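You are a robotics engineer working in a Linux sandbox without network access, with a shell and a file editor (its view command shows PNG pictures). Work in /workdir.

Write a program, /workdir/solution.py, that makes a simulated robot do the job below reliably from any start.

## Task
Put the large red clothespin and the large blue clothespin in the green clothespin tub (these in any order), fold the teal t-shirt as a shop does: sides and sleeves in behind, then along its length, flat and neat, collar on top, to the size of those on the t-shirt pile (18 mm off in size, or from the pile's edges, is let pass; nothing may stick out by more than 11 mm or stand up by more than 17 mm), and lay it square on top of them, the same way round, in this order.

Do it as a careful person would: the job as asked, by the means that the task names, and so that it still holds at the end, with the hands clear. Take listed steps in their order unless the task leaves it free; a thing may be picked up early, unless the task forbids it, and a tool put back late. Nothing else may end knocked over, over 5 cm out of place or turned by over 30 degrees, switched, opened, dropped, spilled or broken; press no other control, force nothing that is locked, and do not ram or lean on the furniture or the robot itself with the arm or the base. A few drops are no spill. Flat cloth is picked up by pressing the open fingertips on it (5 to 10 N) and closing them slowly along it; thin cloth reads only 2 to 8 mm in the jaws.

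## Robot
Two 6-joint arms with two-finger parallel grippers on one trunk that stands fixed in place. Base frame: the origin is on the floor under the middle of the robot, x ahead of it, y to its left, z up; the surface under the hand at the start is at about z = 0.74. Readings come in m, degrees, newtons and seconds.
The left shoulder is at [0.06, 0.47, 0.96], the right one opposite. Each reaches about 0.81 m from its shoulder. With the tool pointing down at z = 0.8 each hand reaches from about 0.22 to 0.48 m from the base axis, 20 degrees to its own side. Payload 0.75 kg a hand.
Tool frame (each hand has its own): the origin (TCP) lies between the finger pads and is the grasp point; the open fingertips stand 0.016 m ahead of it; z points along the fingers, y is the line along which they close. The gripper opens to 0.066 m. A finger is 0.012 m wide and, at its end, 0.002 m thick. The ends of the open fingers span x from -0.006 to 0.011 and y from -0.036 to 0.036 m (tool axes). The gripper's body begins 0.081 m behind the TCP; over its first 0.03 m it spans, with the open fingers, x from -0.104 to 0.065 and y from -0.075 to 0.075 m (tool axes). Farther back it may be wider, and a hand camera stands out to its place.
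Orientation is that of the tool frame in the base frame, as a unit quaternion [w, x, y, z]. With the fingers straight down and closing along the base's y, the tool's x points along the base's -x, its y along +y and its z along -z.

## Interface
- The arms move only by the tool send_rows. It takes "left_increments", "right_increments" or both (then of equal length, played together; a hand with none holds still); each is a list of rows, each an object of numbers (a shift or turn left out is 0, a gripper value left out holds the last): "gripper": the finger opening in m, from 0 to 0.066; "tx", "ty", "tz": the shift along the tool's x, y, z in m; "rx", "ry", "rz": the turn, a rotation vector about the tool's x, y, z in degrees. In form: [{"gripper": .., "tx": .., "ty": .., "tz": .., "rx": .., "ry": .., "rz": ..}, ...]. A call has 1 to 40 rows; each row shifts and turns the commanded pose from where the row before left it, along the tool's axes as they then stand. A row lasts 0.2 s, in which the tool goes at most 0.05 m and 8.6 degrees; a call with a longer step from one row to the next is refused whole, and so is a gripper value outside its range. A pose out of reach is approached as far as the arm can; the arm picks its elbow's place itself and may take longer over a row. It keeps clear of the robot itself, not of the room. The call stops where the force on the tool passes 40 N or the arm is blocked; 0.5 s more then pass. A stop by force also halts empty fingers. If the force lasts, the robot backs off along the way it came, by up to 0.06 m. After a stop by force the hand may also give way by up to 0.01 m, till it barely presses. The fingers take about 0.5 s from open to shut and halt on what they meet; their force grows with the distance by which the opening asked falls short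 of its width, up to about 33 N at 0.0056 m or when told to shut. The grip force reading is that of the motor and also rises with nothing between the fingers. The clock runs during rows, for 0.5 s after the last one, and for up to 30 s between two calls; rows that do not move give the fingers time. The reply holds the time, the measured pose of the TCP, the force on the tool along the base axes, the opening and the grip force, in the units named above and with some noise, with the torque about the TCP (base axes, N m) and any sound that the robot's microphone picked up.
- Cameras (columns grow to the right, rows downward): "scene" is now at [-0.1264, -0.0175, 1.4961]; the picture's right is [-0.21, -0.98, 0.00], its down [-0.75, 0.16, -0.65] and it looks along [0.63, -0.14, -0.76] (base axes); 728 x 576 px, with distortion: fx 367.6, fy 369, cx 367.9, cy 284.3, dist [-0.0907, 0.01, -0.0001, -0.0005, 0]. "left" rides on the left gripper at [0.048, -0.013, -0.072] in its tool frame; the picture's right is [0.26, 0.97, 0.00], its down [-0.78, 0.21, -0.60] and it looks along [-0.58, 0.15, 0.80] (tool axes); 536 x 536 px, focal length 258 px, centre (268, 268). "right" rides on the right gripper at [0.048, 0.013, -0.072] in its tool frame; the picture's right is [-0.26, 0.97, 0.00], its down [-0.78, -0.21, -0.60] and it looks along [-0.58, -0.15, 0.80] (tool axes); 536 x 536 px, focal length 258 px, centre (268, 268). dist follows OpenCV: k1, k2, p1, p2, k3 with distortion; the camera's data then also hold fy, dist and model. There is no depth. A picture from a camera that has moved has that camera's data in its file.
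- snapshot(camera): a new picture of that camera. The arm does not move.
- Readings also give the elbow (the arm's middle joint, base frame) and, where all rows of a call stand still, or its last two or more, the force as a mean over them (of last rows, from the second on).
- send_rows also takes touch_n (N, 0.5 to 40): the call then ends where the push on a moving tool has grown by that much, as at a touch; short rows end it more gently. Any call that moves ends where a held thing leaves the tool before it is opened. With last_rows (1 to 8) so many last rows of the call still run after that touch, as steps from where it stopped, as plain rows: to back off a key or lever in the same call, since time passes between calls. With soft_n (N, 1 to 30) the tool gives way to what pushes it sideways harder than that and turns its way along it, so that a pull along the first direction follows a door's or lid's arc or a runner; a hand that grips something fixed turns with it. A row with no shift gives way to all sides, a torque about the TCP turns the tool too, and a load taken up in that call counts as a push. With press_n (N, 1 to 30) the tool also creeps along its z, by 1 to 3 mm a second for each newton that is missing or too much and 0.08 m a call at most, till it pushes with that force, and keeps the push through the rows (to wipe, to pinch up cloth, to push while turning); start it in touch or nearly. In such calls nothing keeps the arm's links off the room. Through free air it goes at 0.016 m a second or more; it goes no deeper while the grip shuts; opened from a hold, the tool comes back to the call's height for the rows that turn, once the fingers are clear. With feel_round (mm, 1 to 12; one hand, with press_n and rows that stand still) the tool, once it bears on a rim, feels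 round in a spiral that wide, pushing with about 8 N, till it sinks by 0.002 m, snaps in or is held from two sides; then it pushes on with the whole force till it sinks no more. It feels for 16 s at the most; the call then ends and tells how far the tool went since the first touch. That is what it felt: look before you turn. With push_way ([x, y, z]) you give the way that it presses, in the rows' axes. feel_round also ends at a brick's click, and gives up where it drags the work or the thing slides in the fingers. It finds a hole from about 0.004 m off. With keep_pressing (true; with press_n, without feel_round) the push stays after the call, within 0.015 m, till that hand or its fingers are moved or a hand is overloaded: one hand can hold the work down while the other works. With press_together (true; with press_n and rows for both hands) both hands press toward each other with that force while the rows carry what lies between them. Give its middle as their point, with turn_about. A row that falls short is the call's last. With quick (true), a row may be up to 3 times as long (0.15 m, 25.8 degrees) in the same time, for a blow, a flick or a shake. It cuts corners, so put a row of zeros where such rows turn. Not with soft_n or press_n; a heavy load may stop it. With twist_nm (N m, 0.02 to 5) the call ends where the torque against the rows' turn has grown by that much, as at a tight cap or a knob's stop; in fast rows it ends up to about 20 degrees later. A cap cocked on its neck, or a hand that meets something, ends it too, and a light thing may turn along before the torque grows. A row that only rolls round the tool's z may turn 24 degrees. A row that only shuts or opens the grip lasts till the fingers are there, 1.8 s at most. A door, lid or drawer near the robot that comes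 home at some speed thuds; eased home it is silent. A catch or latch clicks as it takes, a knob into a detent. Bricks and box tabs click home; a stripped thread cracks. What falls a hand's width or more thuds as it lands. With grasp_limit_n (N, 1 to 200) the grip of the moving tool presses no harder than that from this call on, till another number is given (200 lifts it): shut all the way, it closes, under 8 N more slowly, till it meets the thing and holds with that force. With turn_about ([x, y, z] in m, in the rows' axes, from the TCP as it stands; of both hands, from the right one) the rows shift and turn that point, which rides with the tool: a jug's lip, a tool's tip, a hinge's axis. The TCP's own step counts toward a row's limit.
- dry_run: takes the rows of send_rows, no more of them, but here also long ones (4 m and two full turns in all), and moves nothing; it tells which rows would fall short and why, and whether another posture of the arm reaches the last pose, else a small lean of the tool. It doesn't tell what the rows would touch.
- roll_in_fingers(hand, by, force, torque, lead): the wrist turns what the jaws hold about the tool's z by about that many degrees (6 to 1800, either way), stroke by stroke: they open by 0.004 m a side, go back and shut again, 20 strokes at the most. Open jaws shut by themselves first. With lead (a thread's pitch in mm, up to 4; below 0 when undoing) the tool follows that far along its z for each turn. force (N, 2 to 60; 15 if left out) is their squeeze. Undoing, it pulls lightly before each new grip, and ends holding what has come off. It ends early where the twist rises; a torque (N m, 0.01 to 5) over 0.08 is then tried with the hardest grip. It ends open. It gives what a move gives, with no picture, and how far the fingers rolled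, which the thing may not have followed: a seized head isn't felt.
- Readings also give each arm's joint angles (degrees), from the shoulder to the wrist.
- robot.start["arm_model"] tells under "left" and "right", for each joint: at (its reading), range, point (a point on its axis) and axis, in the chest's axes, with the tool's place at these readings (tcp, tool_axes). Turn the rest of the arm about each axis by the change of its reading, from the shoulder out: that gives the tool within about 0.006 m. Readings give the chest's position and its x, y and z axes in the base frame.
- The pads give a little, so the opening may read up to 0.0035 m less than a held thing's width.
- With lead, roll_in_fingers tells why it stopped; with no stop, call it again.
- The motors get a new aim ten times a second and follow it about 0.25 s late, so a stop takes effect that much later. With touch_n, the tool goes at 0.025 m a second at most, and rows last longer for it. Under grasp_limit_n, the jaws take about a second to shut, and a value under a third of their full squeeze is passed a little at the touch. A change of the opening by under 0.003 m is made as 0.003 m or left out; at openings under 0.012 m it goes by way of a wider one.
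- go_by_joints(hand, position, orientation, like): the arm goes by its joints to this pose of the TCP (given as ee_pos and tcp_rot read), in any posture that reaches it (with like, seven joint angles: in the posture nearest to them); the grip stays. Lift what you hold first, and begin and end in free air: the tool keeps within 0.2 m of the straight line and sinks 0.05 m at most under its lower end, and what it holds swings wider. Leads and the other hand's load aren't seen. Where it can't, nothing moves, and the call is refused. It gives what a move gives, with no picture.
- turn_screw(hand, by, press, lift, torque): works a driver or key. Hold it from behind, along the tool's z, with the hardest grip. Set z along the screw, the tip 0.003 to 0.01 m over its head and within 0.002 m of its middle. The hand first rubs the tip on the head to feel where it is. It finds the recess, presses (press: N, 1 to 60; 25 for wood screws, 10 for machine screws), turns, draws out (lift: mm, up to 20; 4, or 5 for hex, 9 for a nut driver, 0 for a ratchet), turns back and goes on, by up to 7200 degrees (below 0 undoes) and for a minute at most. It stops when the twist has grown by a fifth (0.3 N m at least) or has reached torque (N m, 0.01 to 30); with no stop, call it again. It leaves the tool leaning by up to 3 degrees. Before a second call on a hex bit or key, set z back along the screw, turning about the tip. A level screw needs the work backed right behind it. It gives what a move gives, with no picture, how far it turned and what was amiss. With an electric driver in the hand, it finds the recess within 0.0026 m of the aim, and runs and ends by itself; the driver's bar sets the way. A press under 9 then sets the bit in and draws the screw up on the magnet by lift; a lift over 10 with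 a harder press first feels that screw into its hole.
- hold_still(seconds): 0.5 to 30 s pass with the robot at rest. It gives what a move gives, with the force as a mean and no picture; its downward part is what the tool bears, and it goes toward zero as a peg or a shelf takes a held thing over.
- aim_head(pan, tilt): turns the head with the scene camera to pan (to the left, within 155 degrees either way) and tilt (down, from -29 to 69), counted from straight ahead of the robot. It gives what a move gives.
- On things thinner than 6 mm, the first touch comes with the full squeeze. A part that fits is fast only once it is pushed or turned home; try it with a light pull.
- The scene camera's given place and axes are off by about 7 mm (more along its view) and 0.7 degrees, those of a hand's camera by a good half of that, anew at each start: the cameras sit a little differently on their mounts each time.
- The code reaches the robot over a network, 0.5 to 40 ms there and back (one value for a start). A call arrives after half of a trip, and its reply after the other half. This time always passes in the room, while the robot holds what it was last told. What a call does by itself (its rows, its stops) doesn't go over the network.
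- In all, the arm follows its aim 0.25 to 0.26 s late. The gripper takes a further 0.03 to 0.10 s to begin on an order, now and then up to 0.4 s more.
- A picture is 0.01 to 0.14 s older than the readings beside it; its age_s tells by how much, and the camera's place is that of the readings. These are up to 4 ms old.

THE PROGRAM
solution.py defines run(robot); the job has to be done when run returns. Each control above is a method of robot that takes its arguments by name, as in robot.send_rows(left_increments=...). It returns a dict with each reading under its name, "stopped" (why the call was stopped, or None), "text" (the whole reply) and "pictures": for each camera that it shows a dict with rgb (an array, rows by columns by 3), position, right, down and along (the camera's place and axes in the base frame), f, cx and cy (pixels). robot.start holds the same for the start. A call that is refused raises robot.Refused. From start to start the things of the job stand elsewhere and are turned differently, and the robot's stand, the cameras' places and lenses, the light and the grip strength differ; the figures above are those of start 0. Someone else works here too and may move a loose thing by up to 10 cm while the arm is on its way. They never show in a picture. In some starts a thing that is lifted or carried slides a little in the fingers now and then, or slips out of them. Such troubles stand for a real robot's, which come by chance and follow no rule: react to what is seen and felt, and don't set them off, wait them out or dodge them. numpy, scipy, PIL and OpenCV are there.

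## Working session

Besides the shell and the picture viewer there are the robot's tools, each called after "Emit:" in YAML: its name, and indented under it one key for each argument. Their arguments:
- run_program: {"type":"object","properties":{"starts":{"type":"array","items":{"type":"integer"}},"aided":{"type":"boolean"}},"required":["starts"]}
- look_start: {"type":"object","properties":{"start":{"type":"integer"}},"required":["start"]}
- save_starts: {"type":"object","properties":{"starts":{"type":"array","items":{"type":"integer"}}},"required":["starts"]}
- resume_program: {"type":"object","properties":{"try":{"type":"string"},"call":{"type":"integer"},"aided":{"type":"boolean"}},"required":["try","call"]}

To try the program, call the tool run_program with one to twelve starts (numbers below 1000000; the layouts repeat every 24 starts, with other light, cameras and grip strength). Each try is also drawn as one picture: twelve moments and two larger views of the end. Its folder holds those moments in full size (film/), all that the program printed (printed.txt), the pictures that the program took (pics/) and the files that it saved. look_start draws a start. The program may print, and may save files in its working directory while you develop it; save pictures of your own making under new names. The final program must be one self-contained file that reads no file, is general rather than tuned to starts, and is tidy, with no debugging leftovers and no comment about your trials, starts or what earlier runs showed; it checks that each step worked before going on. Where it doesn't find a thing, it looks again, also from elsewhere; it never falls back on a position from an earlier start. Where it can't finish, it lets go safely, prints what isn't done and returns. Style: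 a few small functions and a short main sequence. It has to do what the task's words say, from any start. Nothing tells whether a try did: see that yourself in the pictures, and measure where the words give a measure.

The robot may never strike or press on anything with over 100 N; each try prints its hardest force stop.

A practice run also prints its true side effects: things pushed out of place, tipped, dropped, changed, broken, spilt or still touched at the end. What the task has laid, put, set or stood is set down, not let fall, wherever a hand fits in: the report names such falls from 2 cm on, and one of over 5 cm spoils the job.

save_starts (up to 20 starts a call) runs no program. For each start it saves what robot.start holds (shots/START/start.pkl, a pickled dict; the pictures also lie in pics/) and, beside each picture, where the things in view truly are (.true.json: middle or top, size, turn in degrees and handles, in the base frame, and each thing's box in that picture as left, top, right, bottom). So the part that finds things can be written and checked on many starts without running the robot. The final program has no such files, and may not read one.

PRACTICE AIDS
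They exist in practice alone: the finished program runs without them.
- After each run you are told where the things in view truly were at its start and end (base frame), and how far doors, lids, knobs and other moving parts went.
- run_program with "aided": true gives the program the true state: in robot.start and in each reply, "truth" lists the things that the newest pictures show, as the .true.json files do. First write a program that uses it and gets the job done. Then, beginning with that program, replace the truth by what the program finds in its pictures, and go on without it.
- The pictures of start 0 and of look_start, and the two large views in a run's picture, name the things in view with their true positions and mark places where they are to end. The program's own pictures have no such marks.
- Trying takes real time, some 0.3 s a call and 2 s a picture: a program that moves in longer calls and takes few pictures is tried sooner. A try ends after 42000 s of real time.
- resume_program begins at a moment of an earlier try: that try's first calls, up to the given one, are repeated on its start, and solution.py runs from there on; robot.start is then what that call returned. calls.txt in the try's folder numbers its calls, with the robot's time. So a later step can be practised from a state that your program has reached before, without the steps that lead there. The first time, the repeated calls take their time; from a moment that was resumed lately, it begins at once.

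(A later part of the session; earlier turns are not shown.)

```bash
cd /workdir; sed -n 1,330p src/d_shirt.py
```

```text
# ---------------------------------------------------------------- pinching cloth

def on_cloth(hand, point, yaw=None):
    """The fingertips on a point of the table, leaning if they can so that both touch it."""
    way = radial(hand, point)
    if yaw is not None and abs(near_angle(yaw, way) - way) < 40:
        way = near_angle(yaw, way)
    pose = reach(hand, point + UP * (TABLE + 0.012), yaw, toward=way)
    return shifted(pose, point + UP * TABLE - tips(pose))


def sunk(poses, opening, depth):
    """The poses with their lower fingertips this far below what they stand on."""
    return {h: landed(pose, opening, tips(pose)[2] - depth) for h, pose in poses.items()}


def pressed(poses, opening, depth, slant):
    """Sunk poses that allow for the arm: it is stiffer near its shoulder, and pressing makes the fingertips creep away from it."""
    def press(hand, pose):
        down = depth * min(1, apart(pose, SHOULDER[hand]) / 0.46) ** 1.5
        return landed(shifted(pose, -unit(radial(hand, pose)) * slant * down), opening, tips(pose)[2] - down)

    return {h: press(h, pose) for h, pose in poses.items()}


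def hover(arms, poses, opening):
    """Holds the open hands just over the cloth and corrects their poses for what the arms lag."""
    low = sunk(poses, opening, 0)
    arms.play(leg(raised(low, 0.075), opening), leg(raised(low, 0.027)))
    return {h: moved(h, pose, (arms.aim[h] - arms.pose(h))[:3] * [0.6, 0.6, 0.8]) for h, pose in poses.items()}


def nip(arms, poses, opening, least, slant=0.0, lift=0.0):
    """Presses the open fingertips on the cloth and closes them slowly along it, harder where they catch too little."""
    todo = poses
    for depth in (0.012, 0.018, 0.025):
        arms.play(leg(sunk(todo, opening, -0.015), opening), leg(sunk(todo, opening, -0.003)),
                  leg(pressed(todo, opening, depth - 0.003, slant), step=0.016),
                  leg(pressed(todo, 0.014, depth + 0.003, slant), 0.014, rows=3), leg(pressed(todo, 0, depth, slant), 0.0))
        if lift:
            arms.play(leg(sunk(poses, 0, -lift), rows=2))
        todo = {h: pose for h, pose in todo.items() if arms.width(h) < least}
        if not todo or depth > 0.02:
            break
        opening = min(opening + 0.007, 0.066)
        if lift:
            arms.play(leg(sunk(poses, 0, 0), rows=2))
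        arms.play(leg(sunk(todo, 0, 0), 0.03, rows=2), leg(sunk(todo, opening, -0.03), opening))
    need(all(map(arms.holds, poses)), 'the fingers caught no cloth')


def within_reach(hand, point, scene):
    """The point, or else the nearest one on the cloth's edge that the hand can reach."""
    outline = cloth(scene, TABLE + 0.004 + point[2]) + UP * point[2]
    points = np.vstack([point, inward(outline, outline, 0.012)])
    points = points[(apart(points.T, SHOULDER[hand]) < 0.715) & (points[:, 0] > 0.275)]
    need(len(points), 'the t-shirt is out of reach')
    return points[apart(points.T, point).argmin()]


def pinch(arms, scene, points, yaws=None, least=0.0015):
    """Takes the cloth at these points, which each hand looks for again from close by."""
    points = {h: within_reach(h, point, scene) for h, point in points.items()}
    need(len(points) == 1 or apart(*points.values()) > 0.16 and points['left'][1] > points['right'][1] - 0.18, 'the hands would meet')
    poses = hover(arms, {h: on_cloth(h, point, yaws and yaws[h]) for h, point in points.items()}, 0.042)
    for hand, point in points.items():
        off = offset(scene, arms.look(hand), point + UP * (TABLE + 0.006), 'teal')
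        arms.learn(scene, off)
        poses[hand] = tips_over(moved(hand, poses[hand], off), tips(poses[hand]) + off)
    nip(arms, poses, 0.042, least)
    return {h: at(tips(pose), 0) for h, pose in poses.items()}


def carry(arms, *legs):
    arms.play(*legs)
    need(all(map(arms.holds, HANDS)), 'the t-shirt slipped out')


# ---------------------------------------------------------------- laying the shirt out

def lay_toward(arms, site):
    """Lifts the shirt between both hands and lays it down toward the robot."""
    left, right = (at(tips(arms.aim[h]), 0) for h in HANDS)
    span, angle, yaws = apart(left, right), near_angle(heading(left - right), 90, 360), {h: arms.aim[h][3] for h in HANDS}

    def hold(point, z, part=1.0, lean=0):
        turn = (92 - angle) * part
        return leg(pair(point, span, angle + turn, z, {h: yaws[h] + turn / 2 for h in HANDS}, lean), step=0.04)

    carry(arms, hold((left + right) / 2, 0.9, 0.1), hold([0.48, site.y + 0.06], 1.15, 0.55, 20),
          hold([0.68, site.y], 1.2, lean=20), leg(HANDS, rows=2),
          *(hold([site.near + x, site.y], z) for x, z in ((0.36, 1.1), (0.18, 0.91), (0.04, 0.79), (0, 0.768))))
    let_go(arms)


def take_trailing(arms, holder, angle):
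    """Draws the shirt out with one hand and takes the tip that trails with the other."""
    way = ((0.44, 0.05, 1.0), (0.42, -0.07, 1.28), (0.42, -0.07, 1.28), (0.4, 0.17, 1.07), (0.38, 0.38, 0.86))
    dangle(arms, holder, *([x, y * SIDE[holder], z] for x, y, z in way))
    scene = arms.look()
    outline = cloth(scene)
    pinch(arms, scene, {OTHER[holder]: inward(tip(outline, angle), outline, 0.012)})


def drag(arms, scene, hand, point, to):
    pinch(arms, scene, {hand: point})
    arms.play(leg(raised({hand: arms.aim[hand]}, 0.04)), leg({hand: reach(hand, at(to, 0.775), arms.aim[hand][3])}, step=0.03))
    let_go(arms, hands=[hand])


def spread(arms, site, scene, outline):
    """Draws a heap out by a tip, takes the tip that trails and lays the shirt down between the two."""
    twice, site.handled = site.handled, True
    first = inward(tip(outline, 85), outline, 0.016)
    if apart(first, SHOULDER['left']) > 0.695:
        drag(arms, scene, 'right', first, [0.45, 0.08])
        scene = arms.look()
        outline = cloth(scene)
        first = inward(tip(outline, 85), outline, 0.016)
    pinch(arms, scene, {'left': first}, {'left': heading(first - outline.mean(0)) - 105})
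    holder, angle = 'left', -50
    if twice:
        take_trailing(arms, 'left', -90)
        arms.play(leg({'left': moved('left', arms.aim['left'], -UP * 0.09)}))
        let_go(arms, hands=['left'])
        holder, angle = 'right', 90
    for tries_left in (2, 1, 0):
        try:
            take_trailing(arms, holder, angle)
            return lay_toward(arms, site)
        except Miss:
            if not (tries_left and arms.holds(holder)):
                raise
            let_go(arms, hands=[OTHER[holder]])


def turn_over(arms, site, scene, outline):
    """Lays a shirt that is spread askew down anew, by its far tip and the end that lies farther from it."""
    far = tip(outline, 0)
    end = max(tip(outline, 90), tip(outline, -90), key=lambda point: apart(point, far))
    points = sorted((inward(point, outline, 0.012) for point in (far, end)), key=lambda point: -point[1])
    pinch(arms, scene, dict(zip(HANDS, points)))
    lay_toward(arms, site)


def hem_corners(outline, angle):
    """The hem's corners, shared out so that the hands reach least far."""
    corners = [inward(tip(outline, angle + 180 + aside), outline, 0.008) for aside in (-45, 45)]
    shares = [dict(zip(HANDS, order)) for order in (corners, corners[::-1]) if order[0][1] > order[1][1] - 0.12]
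    return min(shares, key=lambda share: max(apart(share[h], SHOULDER[h]) for h in HANDS))


def draw_left(arms, site, scene, outline):
    """Brings a hem that lies to the right within reach of the left hand."""
    point = inward(tip(outline, 90, 0.03), outline, 0.008)
    drag(arms, scene, 'left', point, [min(point[0], 0.5), min(point[1] + 0.15, site.left - 0.02)])


def lay_by_hem(arms, site, scene, outline, angle):
    """Lets the shirt hang from the hem's corners and lays it down away from the robot."""
    points = pinch(arms, scene, hem_corners(outline, angle))
    span, end = apart(*points.values()), min(site.near + 0.39, 0.685)
    way = ((0.47, 1.0, 20), (0.32, 1.27, 35), (0.2, 1.27, 35), (0.2, 1.27, 35), (0.28, 1.16, 25),
           (end - 0.17, 0.91, 20), (end - 0.04, 0.79, 20), (end, 0.765, 20))
    carry(arms, *(leg(pair([x, site.y * (0.7 - x) / 0.5], span, 90, z, lean=lean), rows=2) for x, z, lean in way))
    let_go(arms)


def draw_up(arms, scene, hem, shoulder, angle):
    """Draws a shoulder that hangs over the table's edge up by the hem; returns a new picture and the shoulder in it."""
    pinch(arms, scene, {'left': hem})
    arms.play(leg({'left': moved('left', arms.aim['left'], unit(angle + 212) * 0.115 + UP * 0.05)}, step=0.025))
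    scene = arms.look()
    return scene, shoulder + unit(angle) * (ends(cloth(scene), shoulder, angle, 0)[1] - 0.014)


def lay_by_side(arms, site, scene, outline, angle, side):
    """Takes one side by hem and shoulder and lays it nearest to the robot, the collar to the right."""
    corner, angle = side_line(outline, angle, side)
    u, v = unit(angle), unit(angle + 90) * side
    neck = collar(outline, corner - v * BODY_WIDTH / 2, angle) if side > 0 else None
    aside = -0.022 if neck is None else (neck - corner) @ v + 0.15
    hem = corner - v * 0.016 + u * (ends(outline, corner, angle, -0.022 * side)[0] + 0.016)
    shoulder = corner + v * (aside - 0.005) + u * (ends(outline, corner, angle, aside * side)[1] - 0.014)
    while apart(hem, SHOULDER['left']) > 0.68 and apart(hem, corner) < 0.08:
        hem = hem + u * 0.003
    need(apart(hem, shoulder) > 0.25, 'the side of the t-shirt is not seen')
    points = {'left': hem}
    if side < 0 and shoulder[0] < site.near - 0.04:
        scene, shoulder = draw_up(arms, scene, points.pop('left'), shoulder + v * 0.012, angle)
    pinch(arms, scene, {**points, 'right': shoulder - u * max(site.near - shoulder[0], 0) * (side < 0)})
    lay_toward(arms, site)


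def fold_lines(outline, angle):
    """The frame of a shirt that lies crosswise, taken from its far edge, and its neck (or None)."""
    corner, angle = side_line(outline, angle, 1)
    origin = corner - unit(angle + 90) * BODY_WIDTH / 2
    return origin, angle, collar(outline, origin, angle)


def next_move(scene, outline, moves):
    """The step and its arguments that bring the shirt nearer to lying flat and crosswise, front up; None if it does."""
    (angle, misfit), size = hem_angle(outline), area(outline)
    if misfit < 0.013 and abs(angle + 90) < 30 and size > 0.11:
        origin, axis, neck = fold_lines(outline, angle)
        straight = size > 0.135 and neck is not None and abs((neck - origin) @ unit(axis + 90)) < 0.04
        if straight and front_rib(scene, neck, axis) > 0.048:
            return None
        if straight or misfit < 0.0095:
            return lay_by_side, angle, 1
    if misfit < 0.008 and abs(angle + 180) < 30 and np.ptp(outline @ unit(angle)) > 0.435:
        return lay_by_side, angle, -1
    if misfit < (0.011 if size > 0.085 else 0.008) and abs(angle + 90) > 30:
        far = unit(angle)[1] > 0.7 and apart(hem_corners(outline, angle)['left'], SHOULDER['left']) > 0.675
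        return (draw_left,) if far and draw_left not in moves[-1:] else (lay_by_hem, angle)
    return (turn_over,) if moves and np.ptp(outline[:, 1]) > 0.42 else (spread,)


def lay_out(arms, site):
    moves = []
    while len(moves) < 18:
        scene = arms.look()
        outline = cloth(scene)
        move = next_move(scene, outline, moves)
        if move is None:
            return scene
        repeats = 2 if move[0] is turn_over else 4
        step, *args = (spread,) if moves[-repeats:] == [move[0]] * repeats else move
        moves.append(step)
        try:
            attempt(arms, 1, step, site, scene, outline, *args)
        except Miss:
            moves.append(step)
    raise Miss('the t-shirt does not come to lie flat')


# ---------------------------------------------------------------- folding

def take_far_fold(arms, scene):
    """Lifts the shirt at hem and shoulder by the line on which its far side is to fold; returns that line's length."""
    outline = cloth(scene)
    origin, angle, neck = fold_lines(outline, hem_angle(outline)[0])
    u, v = unit(angle), unit(angle + 90)
    at_shoulder = FAR_FOLD - 0.003 + (neck - origin) @ v
    points = {'left': origin + v * FAR_FOLD + u * (ends(outline, origin, angle, FAR_FOLD)[0] + 0.014),
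              'right': origin + v * at_shoulder + u * (ends(outline, origin, angle, at_shoulder)[1] - 0.017)}
    yaws = {'left': angle, 'right': angle + 180}
    points = pinch(arms, scene, points, yaws, 0.0033)
    span = apart(*points.values()) + 0.014
    carry(arms, leg(pair(sum(points.values()) / 2 - v * 0.04, span, angle + 180, 0.9, yaws), step=0.035))
    return span


def far_fold_at(site, span, x, z, backs=(0, 0), step=0.03):
    """The held line so far beyond the strip's near edge and above the table."""
    u, v = unit(STRIP_ANGLE), unit(STRIP_ANGLE + 90)
    return leg({h: reach(h, at(site.strip, TABLE + z) + u * along + v * (x + FAR_FOLD - 0.19 - back), STRIP_ANGLE + 90 - 90 * SIDE[h])
                for h, along, back in zip(HANDS, (-0.228, span - 0.228), backs)}, step=step)


def lay_in_z(arms, site, span, wider):
    """Lets the shirt hang from its far fold, drags the near side straight and lays the rest back over it, so that both sides go in behind."""
    def hold(x, z, step, more=wider, backs=(0, SHOULDER_BACK)):
        return far_fold_at(site, span, x - more / 2, z + more, backs, step)

    carry(arms, far_fold_at(site, span, 0.15, 0.2, step=0.04), hold(0.245, 0.41, 0.04, 0), leg(HANDS, rows=2),
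          hold(0.21, 0.37, 0.027, 0), hold(0.055, 0.205, 0.028, 0), hold(-0.05, 0.208, 0.027), hold(-0.035, 0.168, 0.027),
          hold(0.074, 0.116, 0.022, backs=(0, 0)), hold(0.13, 0.066, 0.022, backs=(0, 0)),
          far_fold_at(site, span, 0.19 + wider / 2, 0.028, step=0.022))


def fold_sides(arms, site, scene):
    span, wider = take_far_fold(arms, scene), 0.005
    for _ in range(4):
        lay_in_z(arms, site, span, wider)
        lack = STRIP_WIDTH - np.diff(edges(cloth(arms.look(), TABLE + 0.008), site.strip, STRIP_ANGLE, (-0.04, 0.04))).mean()
        if abs(lack) < 0.005:
            break
        wider = min(wider + np.clip(0.6 * lack, -0.01, 0.01), 0.017)
    let_go(arms, 0.022)


def edges(outline, origin, angle, stations):
    """How far to the left of a line the outline's right and left edges lie, at these distances along it."""
    return np.array([ends(outline, origin + unit(angle) * along, angle + 90, 0) for along in stations])


def strip_of(scene):
    """Outline, direction and cross-fold middle of the shirt with its sides folded in."""
    outline = cloth(scene, TABLE + 0.008)
    corners, angles = zip(*(side_line(outline, STRIP_ANGLE, side, 0.08, 0.36) for side in (1, -1)))
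    origin, angle = np.mean(corners, 0), np.mean(angles)
    length = ((outline - origin) @ unit(angle)).max()
    need(length > SHIRT_LENGTH - 0.03 and np.ptp(outline @ unit(angle + 90)) < PILE_WIDTH + 0.018, 'the sides are not folded in')
    middle = origin + unit(angle) * (length / 2 + 0.005)
    return outline, angle, middle + unit(angle + 90) * (edges(outline, middle, angle, (-0.04, 0.04)).mean() - 0.002)


def across_middle(angle, middle, pitch):
    """Both hands on the strip's cross fold, leaning apart to come close; the right one leans back by this pitch."""
    v = unit(angle + 90)
    for span in np.arange(GRIP_SPAN, 0.14, 0.004):
        poses = {h: straddling(h, at(middle, TABLE) + v * s * span / 2, angle, 38, pitch * (s < 0), (1, 12, 3)) for h, s in SIDE.items()}
        if sum(SIDE[h] * (pose[:3] + rot(pose).apply(GRIPPER_CORNER)) for h, pose in poses.items()) @ v > 0.008:
            break
    return poses


def take_middle(arms, angle, middle):
    """Pinches all layers of the strip. The hands line up by seeing each other, and the stretched right one levels its fingertips."""
    hover(arms, across_middle(angle, middle, PRESS_PITCH), BITE)
    pics = {h: arms.look(h) for h in HANDS}
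    left, right = (tips_aside(pics[OTHER[h]], tips(arms.pose(h)), angle, BITE) for h in HANDS)
    ahead = np.clip(0.7 * (left - right), -0.02, 0.02) - 0.003
    poses = hover(arms, across_middle(angle, middle, PRESS_PITCH - horizon_tilt(pics['right'])), BITE)
    nip(arms, {h: shifted(pose, -unit(angle) * SIDE[h] * ahead / 2) for h, pose in poses.items()}, BITE, 0.0048, 0.65, 0.018)


class Hang:
    """The strip as it hangs folded in half between the hands."""

    def __init__(self, arms, angle, middle):
        v = unit(angle + 90)
        self.asides = {h: (tips(arms.pose(h)) - middle) @ v for h in HANDS}
        self.outs = {h: -SIDE[h] * np.degrees(np.arcsin(rot(arms.aim[h]).apply(UP) @ v)) for h in HANDS}
        self.roll, self.wider, self.skew, self.aside = 22, 0.018, 0.003, -0.002

    def at(self, point, z, angle, pitch=0, roll=1.0, part=1.0, step=0.03):
```

```bash
cd /workdir; sed -n 330,800p src/d_shirt.py; cat dev/x.py; cat dev/hooks.py; cat dev/b.sh
```

```text
    def at(self, point, z, angle, pitch=0, roll=1.0, part=1.0, step=0.03):
        """The fold's middle at this point; where the left hand falls short, the right one stays beside it."""
        u, v, poses = unit(angle), unit(angle + 90), {}
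        for h, s in SIDE.items():
            off = v * self.asides[h] + (v * self.wider + u * self.skew) * s * part / 2
            poses[h] = straddling(h, at(point, z) + off, angle, self.outs[h] + roll * self.roll, pitch, (1, 1.2, 3))
            point = tips(poses[h]) - off
        return leg(poses, step=step)

    def over(self, pile, along, height, pitch, roll=1.0, step=0.022):
        """The fold so far beyond the pile's near edge and above its top."""
        middle, yaw = pile
        point = middle + unit(yaw) * (along - PILE_LENGTH / 2) + unit(yaw + 90) * self.aside * min(along / 0.2, 1)
        return self.at(point, PILE_TOP + height, yaw, pitch, roll, step=step)


def lift_middle(arms, hang, angle, middle, pile):
    turn = pile[1] - angle
    carry(arms, hang.at(middle, 0.82, angle, roll=0, part=0.5, step=0.02),
          hang.at([0.37, middle[1] - 0.03], 0.99, angle + turn * 0.2, 8, 0.1), hang.at([0.41, 0.03], 1.055, angle + turn * 0.55, 15, 0.2),
          hang.at([0.47, -0.06], 1.06, angle + turn * 0.9, 28, 0.6))


def drape(arms, hang, pile):
    """Lets the hanging ends down behind the pile's far edge and draws the fold nearly to its near edge."""
    carry(arms, hang.over(pile, 0.278, 0.272, 38, step=0.035), leg(HANDS, rows=2), hang.over(pile, 0.278, 0.215, 36),
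          hang.over(pile, 0.23, 0.195, 32), hang.over(pile, 0.167, 0.15, 26), hang.over(pile, 0.1, 0.088, 19, 0.8),
          hang.over(pile, 0.06, 0.054, 15, 0.6), hang.over(pile, 0.038, 0.038, 14, 0.5, 0.015))


def to_go(arms, hand, middle, yaw):
    """How far a hand's camera sees the held fold from its place over the pile's near edge."""
    u, v, cells = unit(yaw), unit(yaw + 90), square(70, 0.001)[:, 50:91]
    edge = at(middle, PILE_TOP - 0.01) - u * 0.112 + v * 0.06 * SIDE[hand]
    points = edge + u * cells[..., :1] + v * cells[..., 1:2]
    seen = points[signs(arms.look(hand), points, 'orange') > 0]
    return tips(arms.pose(hand)) @ u - (np.percentile(seen @ u, 0.5) if len(seen) > 30 else edge @ u) - 0.02


def drape_evenly(arms, hang, pile):
    """Drapes the strip again until its far end has spread and lies in the pile's middle."""
    for drapes in range(1, 5):
        drape(arms, hang, pile)
        sides = edges(cloth(arms.look(), PILE_TOP + 0.014), *pile, (0.05, 0.07, 0.09))
        aside, width = (sides.max() + sides.min()) / 2, np.ptp(sides)
        if drapes == 4 or abs(aside) < 0.006 and width > PILE_WIDTH + (0.004 if drapes == 1 else -0.006):
            return
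        hang.skew = np.clip(hang.skew + aside, -0.02, 0.02)
        hang.aside -= np.clip(0.45 * aside, -0.01, 0.01)
        carry(arms, hang.over(pile, 0.1, 0.13, 20, 0.8, 0.04), hang.over(pile, 0.18, 0.21, 31, step=0.04))


def lay_on_pile(arms, strip, pile):
    """Lifts the strip, which folds it in half, and draws it over the pile with the hem's half below."""
    _, angle, middle = strip
    take_middle(arms, angle, middle)
    hang = Hang(arms, angle, middle)
    lift_middle(arms, hang, angle, middle, pile)
    drape_evenly(arms, hang, pile)
    for part, most, down in ((0.8, 0.035, 0.004), (1.0, 0.012, 0.01)):
        pulls = {h: np.clip(part * to_go(arms, h, *pile), -0.003, most) for h in HANDS}
        arms.play(leg({h: moved(h, arms.aim[h], -unit(pile[1]) * pull - UP * down) for h, pull in pulls.items()}, step=0.01))
    leave_fold(arms)
    pat_flat(arms, *pile)
    check_side(arms, *pile)
    check_edges(arms, *pile)


def leave_fold(arms):
    arms.play(leg(HANDS, 0.03, rows=3),
              leg({h: moved(h, arms.aim[h], UP * 0.007 - rot(arms.aim[h]).apply(UP) * 0.035) for h in HANDS}, step=0.014))
    park(arms)


def pat_flat(arms, middle, yaw):
    """Presses the fold and then the rest of the folded shirt down with the open fingertips."""
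    spots = ((-0.095, -0.045, 0), (-0.095, 0.045, 0), (-0.075, 0, 0), (-0.05, -0.08, 90), (0.04, -0.085, 90),
             (0.04, 0.085, 90), (-0.05, 0.08, 90), (-0.04, 0, 0), (0.02, 0, 0))
    legs = []
    for u, v, turn in spots:
        pose = reach('right', at(middle + unit(yaw) * u + unit(yaw + 90) * v, 0.8), yaw + turn)
        above, down = ({'right': landed(pose, 0.066, PILE_TOP + height)} for height in (0.054, 0.002))
        legs += [leg(above, 0.066), leg(down, step=0.02), leg(['right']), leg(above)]
    arms.play(leg(raised(legs[0][0], 0.05)), *legs, leg(raised(legs[-1][0], 0.07)))


def check_side(arms, middle, yaw):
    """Looks at the stack from the right for cloth that hangs down or stands up; the pile below tells how the camera is tilted."""
    beside = middle - unit(yaw + 90) * 0.18
    arms.play(*(leg({'right': straddling('right', at(beside, z), yaw, out, 0, (1, 12, 3))}) for z, out in ((0.9, 60), (0.831, 71))))
    pic, cells = arms.look('right'), square(250, 0.001)[130:330]
    park(arms, ['right'])
    points = middle + cells[..., :1] * UP + cells[..., 1:2] * unit(yaw)
    shirt, pile = (cloth(pic, 0.8, colour, points[:rows]) @ np.c_[unit(yaw), UP] for colour, rows in (('teal', 200), ('orange or yellow', 110)))
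    pile = cv2.moments(pile.astype(np.float32))
    need(pile['m00'] > 0.016, 'the t-shirt hangs over the side of the pile')
    tilt = pile['mu11'] / pile['mu20'] + 0.06
    top = (shirt[:, 1] - (shirt[:, 0] - pile['m10'] / pile['m00']) * tilt).max() - 0.765 * pile['m01'] / pile['m00']
    need(top < 0.0795, 'a crease stands up from the t-shirt')


def check_edges(arms, middle, yaw):
    scene, cells = arms.look(), square(100, CELL)
    outline = cloth(scene, PILE_TOP + 0.014) - middle
    out, most = np.percentile([outline @ unit(yaw + turn) for turn in (0, 180, 90, -90)], (95, 100), axis=1)
    need((most - out).max() < 0.012, 'a part of the t-shirt sticks out')
    out -= np.repeat([PILE_LENGTH, PILE_WIDTH], 2) / 2
    need(abs(np.r_[out, out[::2] + out[1::2]]).max() < LET_PASS, 'the t-shirt does not lie square on the pile')
    beside = np.maximum(abs(cells @ unit(yaw)) - PILE_LENGTH / 2, abs(cells @ unit(yaw + 90)) - PILE_WIDTH / 2) > LET_PASS
    need((signs(scene, at(middle, PILE_TOP - 0.01) + cells, 'orange')[beside] > 0).sum() < 150, 'the pile has been moved')


# ---------------------------------------------------------------- the pile

def see_pile(arms):
    """The outline of the pile's top t-shirt."""
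    arms.play(leg({'right': reach('right', [0.6, -0.6, 1.12], 0)}))
    scene = arms.look()
    for colour, z in (('orange', PILE_TOP - 0.01), ('teal', PILE_TOP + 0.012)):
        with suppress(Miss):
            outline = cloth(scene, z, colour, GRID[GRID[:, 0, 0] < 0.85][:, GRID[0, :, 1] < 0.05])
            if 0.036 < area(outline) < 0.06:
                return outline
    raise Miss('the t-shirt pile is not seen')


def push_pile(arms, pile, goal, lean, lag):
    """Pushes the pile's side with both fingertips along the arc that ends at the goal; the hand comes down upright, clear of the wall."""
    (centre, yaw), turn = pile, goal[1] - pile[1]
    chord = (goal[0] - centre) / np.sinc(turn / 360)
    along, across = chord @ unit(yaw + turn / 2), chord @ unit(yaw + turn / 2 + 90)
    side = np.copysign(1, across)
    lever = np.clip((0.008 * np.radians(turn) - side * PILE_WIDTH / 2 * along) / (side * max(abs(across), 0.01)), -0.06, 0.06)

    def at_side(part, gap, height=0.002):
        now, mean = yaw + turn * part, yaw + turn * part / 2
        point = centre + (unit(mean) * along + unit(mean + 90) * across) * part * np.sinc(part * turn / 360)
        point = point + unit(now) * lever - unit(now + 90) * side * (PILE_WIDTH / 2 + gap)
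        pose = pose_at(at(point, 0.76), now + 90 * side, lean - 300 * max(gap - 0.006, 0), now + 90 * side)
        pose = moved('right', pose, toward=now)
        opening = min(0.066, 0.007 / (1e-6 + abs(rot(pose).apply([0, 1, 0])[2])))
        pose = landed(tips_over(pose, point), opening, TABLE + 0.002)
        return leg({'right': moved('right', pose, UP * (height - 0.002))}, opening, 0.02 if height < 0.01 else 0.045)

    arms.play(at_side(0, 0.043, 0.12), at_side(0, 0.043), *(at_side(part, 0.012 - (0.012 + lag) * part) for part in np.linspace(0, 1, 8)),
              at_side(1, 0.037), at_side(1, 0.037, 0.12))


def move_pile(arms, site, goal):
    """The pile goes square to the side that is pushed, so a long way is made of two arcs."""
    lean, lag = (22, 0.011) if site.covered else (15, 0.003)
    for _ in range(7):
        (middle, yaw), stage = site.pile, goal
        way, across = goal[0] - middle, unit(yaw + 90)
        if abs(way @ across) < 0.02:
            return
        if np.linalg.norm(way) > 0.19:
            turned = np.clip(2 * near_angle(heading(way) - 90, 0) - (yaw + goal[1]) / 2, -33, 33)
            stage = middle + unit((yaw + turned) / 2 + 90) * way[1] * 0.55, turned
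        with suppress(Miss):
            attempt(arms, 1, push_pile, site.pile, stage, lean, lag)
        site.pile = box(see_pile(arms))
        short = (stage[0] - site.pile[0]) @ across * np.sign(way @ across)
        lag = min(lag + np.clip(short - 0.012, 0, 0.015), 0.035)
    raise Miss('the t-shirt pile does not move')


def put_pile_back(arms, site):
    if site.pile_home:
        move_pile(arms, site, site.pile_home)
        park(arms, ['right'])
        need(apart(site.pile[0], site.pile_home[0]) < 0.045, 'the pile is not where it stood')


def pull_off(arms, site):
    """Takes a badly laid t-shirt off the pile again."""
    scene = arms.look()
    outline = cloth(scene)
    point = inward(tip(outline, 90), outline, 0.012)
    if apart(point, site.pile[0]) < 0.21:
        point = site.pile[0] + unit(site.pile[1] + 90) * 0.085 + UP * 0.05
    pinch(arms, scene, {'left': point})
    arms.play(leg(raised({'left': arms.aim['left']}, 0.09)))
    lower_in_heap(arms, 'left')
    let_go(arms)
    site.pile, site.covered = box(see_pile(arms)), False


def fold_onto_pile(arms, site):
    """Folds the shirt and lays it on the pile, which is brought within reach of both hands for that."""
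    if site.covered:
        attempt(arms, 3, pull_off, site)
    put_pile_back(arms, site)
    fold_sides(arms, site, lay_out(arms, site))
    strip = strip_of(arms.look())
    site.pile = box(see_pile(arms))
    site.pile_home = site.pile_home or site.pile
    move_pile(arms, site, (at([max(0.408, site.near + 0.115), strip[0][:, 1].min() - 0.108], 0), 17))
    site.covered = True
    lay_on_pile(arms, strip, site.pile)


# ---------------------------------------------------------------- the job

class Site:
    """Where on the table the work is done, and what has become of the shirt, the pile and the tub so far."""

    def __init__(self, arms):
        front, self.left = table_edges(arms.look())
        self.near = max(0.285, front + 0.028)
        self.strip = at([max(0.41, front + 0.145), min(0.132, self.left - 0.26)], 0)
        self.y = np.clip(see_pile(arms)[:, 1].max() + 0.29, 0, 0.06)
        self.handled = self.covered = False
        self.pile = self.pile_home = self.tub_home = None
        park(arms, ['right'])


def stow_pins(arms, site):
    attempt(arms, 4, stow_pin, site, 'red', -0.014)
    attempt(arms, 4, stow_pin, site, 'blue', 0.014)


def clear_room(arms, site):
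    site.tub_home = site.tub_home or find(arms, 'green', site)[1]
    aside = min(0.43, site.left - 0.08)
    carry_tub(arms, site, at([0.83 - 0.4 * aside, aside], 0))


def put_tub_back(arms, site):
    if site.tub_home:
        need((signs(arms.look(), at(site.tub_home[0], TABLE) + square(20, CELL), 'teal') > 0).mean() < 0.1, 'the t-shirt lies there')
        carry_tub(arms, site, site.tub_home[0])


def done(arms, what, tries, step, *args):
    """Whether a part of the job worked; if it did not, the hands have let go and that is printed."""
    try:
        return attempt(arms, tries, step, *args) or True
    except Miss as trouble:
        print(f'Not done: {what} ({trouble})')


def run(robot):
    arms = Arms(robot)
    robot.aim_head(pan=0, tilt=46)
    park(arms)
    site = done(arms, 'any of the job', 2, Site)
    if site and done(arms, 'the clothespins and the t-shirt', 1, stow_pins, site):
        if done(arms, 'the t-shirt', 3, clear_room, site):
            done(arms, 'the t-shirt', 4, fold_onto_pile, site)
        done(arms, 'putting the pile back', 2, put_pile_back, site)
        done(arms, 'putting the tub back', 3, put_tub_back, site)


def experiment():
    global edges, check_edges, check_side, drape, next_move, done, to_go, need, put_pile_back, horizon_tilt, lay_out
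    _edges, _drape, _next, _done, _check, _side, _to_go, _need, _back, _hor, _lay = edges, drape, next_move, done, check_edges, check_side, to_go, need, put_pile_back, horizon_tilt, lay_out
    DEV.round = DEV.moves = 0; DEV.drape = -1
    def edges(*a):
        e = _edges(*a); log('   edges', sys._getframe(1).f_code.co_name, (e * 1000).astype(int).tolist()); return e
    def packet(arms, pile, tag):
        o = cloth(arms.look('scene', tag), PILE_TOP + 0.014)
        e = _edges(o, pile[0], pile[1], (-0.1, -0.05, 0, 0.05, 0.085)); f = _edges(o, pile[0], pile[1] - 90, (-0.08, -0.055, 0, 0.055, 0.08))
        log('PACKET', tag, 'R', (e[:, 0] * 1000).astype(int), 'L', (e[:, 1] * 1000).astype(int), 'near', (f[:, 0] * 1000).astype(int), 'far', (f[:, 1] * 1000).astype(int))
    def to_go(arms, hand, *pile):
        r = _to_go(arms, hand, *pile); log('TOGO', hand, round(r * 1000)); return r
    def horizon_tilt(pic):
        r = _hor(pic); log('HORIZON', r); return r
    def need(ok, what):
        v = sys._getframe(1).f_locals
        if 'crease' in str(what): log('TOP', round(v['top'] + 0.7423, 4), 'bare', round(v['pile']['m00'], 4))
        if 'square' in str(what): log('OUT', (v['out'] * 1000).round())
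        _need(ok, what)
    def drape(arms, hang, pile):
        DEV.drape += 1
        _drape(arms, hang, pile); log('DRAPE', DEV.drape, brief(hang), brief(pile))
    def check_side(arms, *pile):
        DEV.round += 1
        try: _side(arms, *pile)
        finally: packet(arms, pile, f'end{DEV.round}')
    def lay_out(*a):
        DEV.moves = 0; return _lay(*a)
    def next_move(*a):
        DEV.moves += 1; _need(DEV.moves < 12, 'move cap'); return _next(*a)
    def done(arms, what, tries, step, *args):
        r = _done(arms, what, 2 if step.__name__ == 'fold_onto_pile' else tries, step, *args)
        if 'tub back' in what:
            arms.play(leg({'right': reach('right', [0.6, -0.6, 1.12], 0)})); arms.look('scene', 'final')
        return r

# ================================================================ development hooks
import sys, time
LAYOUT = {(0.553, 0.215): 0, (0.531, 0.215): 1, (0.615, 0.159): 2, (0.46, 0.087): 3, (0.554, 0.218): 4, (0.544, 0.256): 5, (0.586, 0.096): 6, (0.534, 0.153): 7, (0.541, 0.194): 8, (0.449, 0.037): 9, (0.465, 0.265): 10, (0.522, 0.044): 11, (0.604, 0.17): 12, (0.545, 0.276): 13, (0.592, 0.271): 14, (0.564, 0.336): 15, (0.532, 0.129): 16, (0.576, 0.312): 17, (0.461, 0.0): 18, (0.631, 0.127): 19, (0.571, 0.119): 20, (0.639, 0.137): 21, (0.577, 0.123): 22, (0.463, 0.253): 23}
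DEV = type('Dev', (), dict(n=0, t0=time.time(), truth=None, tags={}, arms=None, layout=None, pile={}))

def log(*a):
    with open('log.txt', 'a') as f: f.write(' '.join(str(np.round(x, 3)) if isinstance(x, (np.ndarray, float)) else str(x) for x in a) + '\n')

class Spy:
    def __init__(s, robot): s.robot, s.start, s.Refused = robot, robot.start, robot.Refused
    def __getattr__(s, name):
        def call(**kw):
            r = getattr(s.robot, name)(**kw); DEV.n += 1
            for t in r.get('truth', []):
                if 'teal' in t['name']: DEV.truth = t
                if 'folded' in t['name']: DEV.pile[t['name'].split()[1]] = t
            if name == 'send_rows':
                A = DEV.arms; A.reading = r
                for h in HANDS:
                    if h + '_increments' in kw:
                        p = A.pose(h)
                        log(f"#{DEV.n} t={r['t']} r={time.time()-DEV.t0:.0f} {h[0]} {np.round(p[:3],3)} {np.round(p[3:]).astype(int)} err={np.round((p-A.aim[h])[:3]*1000).astype(int)} F={r[h+'_wrist_force']} w={A.width(h)}")
                x = ' | '.join(l for l in r['text'].split('\n') if not l.startswith(('left_', 'right_', 'chest', 'head', 'stops so far', 'left joints', 'right joints', 't:')))
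                if x: log('   !!', x[:220])
            return r
        return call

_look, _init = Arms.look, Arms.__init__
def _new_init(s, robot):
    DEV.arms = s; _init(s, robot)
def _new_look(s, camera='scene', tag=None):
    pic = _look(s, camera)
    if tag is None:
        f = sys._getframe(1)
        while f.f_code.co_name in ('hover', 'pinch', 'wrapped', '<genexpr>'): f = f.f_back
        name = f.f_code.co_name.replace('_', '') + ('' if camera == 'scene' else camera[0].upper())
        DEV.tags[name] = DEV.tags.get(name, -1) + 1; tag = f'{name}{DEV.tags[name]}'
    t = DEV.truth
    log(f"#{DEV.n} snap {camera} {tag}", *([f"own={t['own_corners']} neck={t['neck']} open={t['lies_open']} top={t['top_z']}", t.get('corners') if tag.startswith('end') else ''] if t and camera == 'scene' else []), pic['error'] if camera == 'scene' else '')
    if camera == 'scene' and DEV.pile and not tag.startswith(('find', 'overtub', 'layout', 'spread', 'take', 'foldsides')):
        log('   PILE', tag, {k: [b for a, b in v.items() if a not in ('name', 'box', 'size')] for k, v in DEV.pile.items()})
    np.savez_compressed(f'tag_{tag}.npz', **{k: np.array(v) for k, v in pic.items() if k in ('white', 'rgb', 'position', 'right', 'down', 'along', 'f', 'fy', 'cx', 'cy', 'dist')})
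    return pic
Arms.look, Arms.__init__ = _new_look, _new_init

def brief(x):
    if isinstance(x, np.ndarray): return np.round(x, 3).tolist() if x.size < 7 else '[..]'
    if isinstance(x, (float, np.floating)): return round(float(x), 3)
    if isinstance(x, dict): return 'pic' if 'rgb' in x else {k: brief(v) for k, v in x.items()}
    if isinstance(x, (tuple, list)): return [brief(v) for v in x]
    if isinstance(x, Arms): return 'A'
    if isinstance(x, Site): return 'S'
    if hasattr(x, '__name__'): return x.__name__
    return brief(vars(x)) if hasattr(x, '__dict__') else x

def trace(name, enter=True):
    f = globals()[name]
    def wrapped(*a, **k):
        if enter: log('>>', name, brief(a[1:]))
        try: r = f(*a, **k)
        except Miss as m:
            log('MISS', name, m); raise
        if r is not None or not enter: log('<<', name, brief(r))
        return r
    wrapped.__name__ = name; globals()[name] = wrapped

def start_tracing():
    for n in 'stow_pin carry_tub spread turn_over lay_by_hem draw_left lay_by_side fold_sides take_middle lay_on_pile push_pile put_down pinch pull_off put_pile_back'.split(): trace(n)
    for n in 'locate in_tub offset hem_angle fold_lines front_rib box strip_of table_edges tips_aside'.split(): trace(n, False)

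_run = run
def run(robot):
    T = {t['name']: t for t in robot.start.get('truth', [])}
    if 'peg tub' in T: DEV.layout = LAYOUT.get(tuple(T['peg tub']['top'][:2]))
    if 'experiment' in globals(): experiment()
    start_tracing()
    _run(Spy(robot))
#!/bin/sh
cd /workdir && python3 dev/mk.py src/a_geometry.py src/b_sight.py src/c_arms.py src/d_shirt.py dev/hooks.py "$@" && python3 -c "import solution"
```

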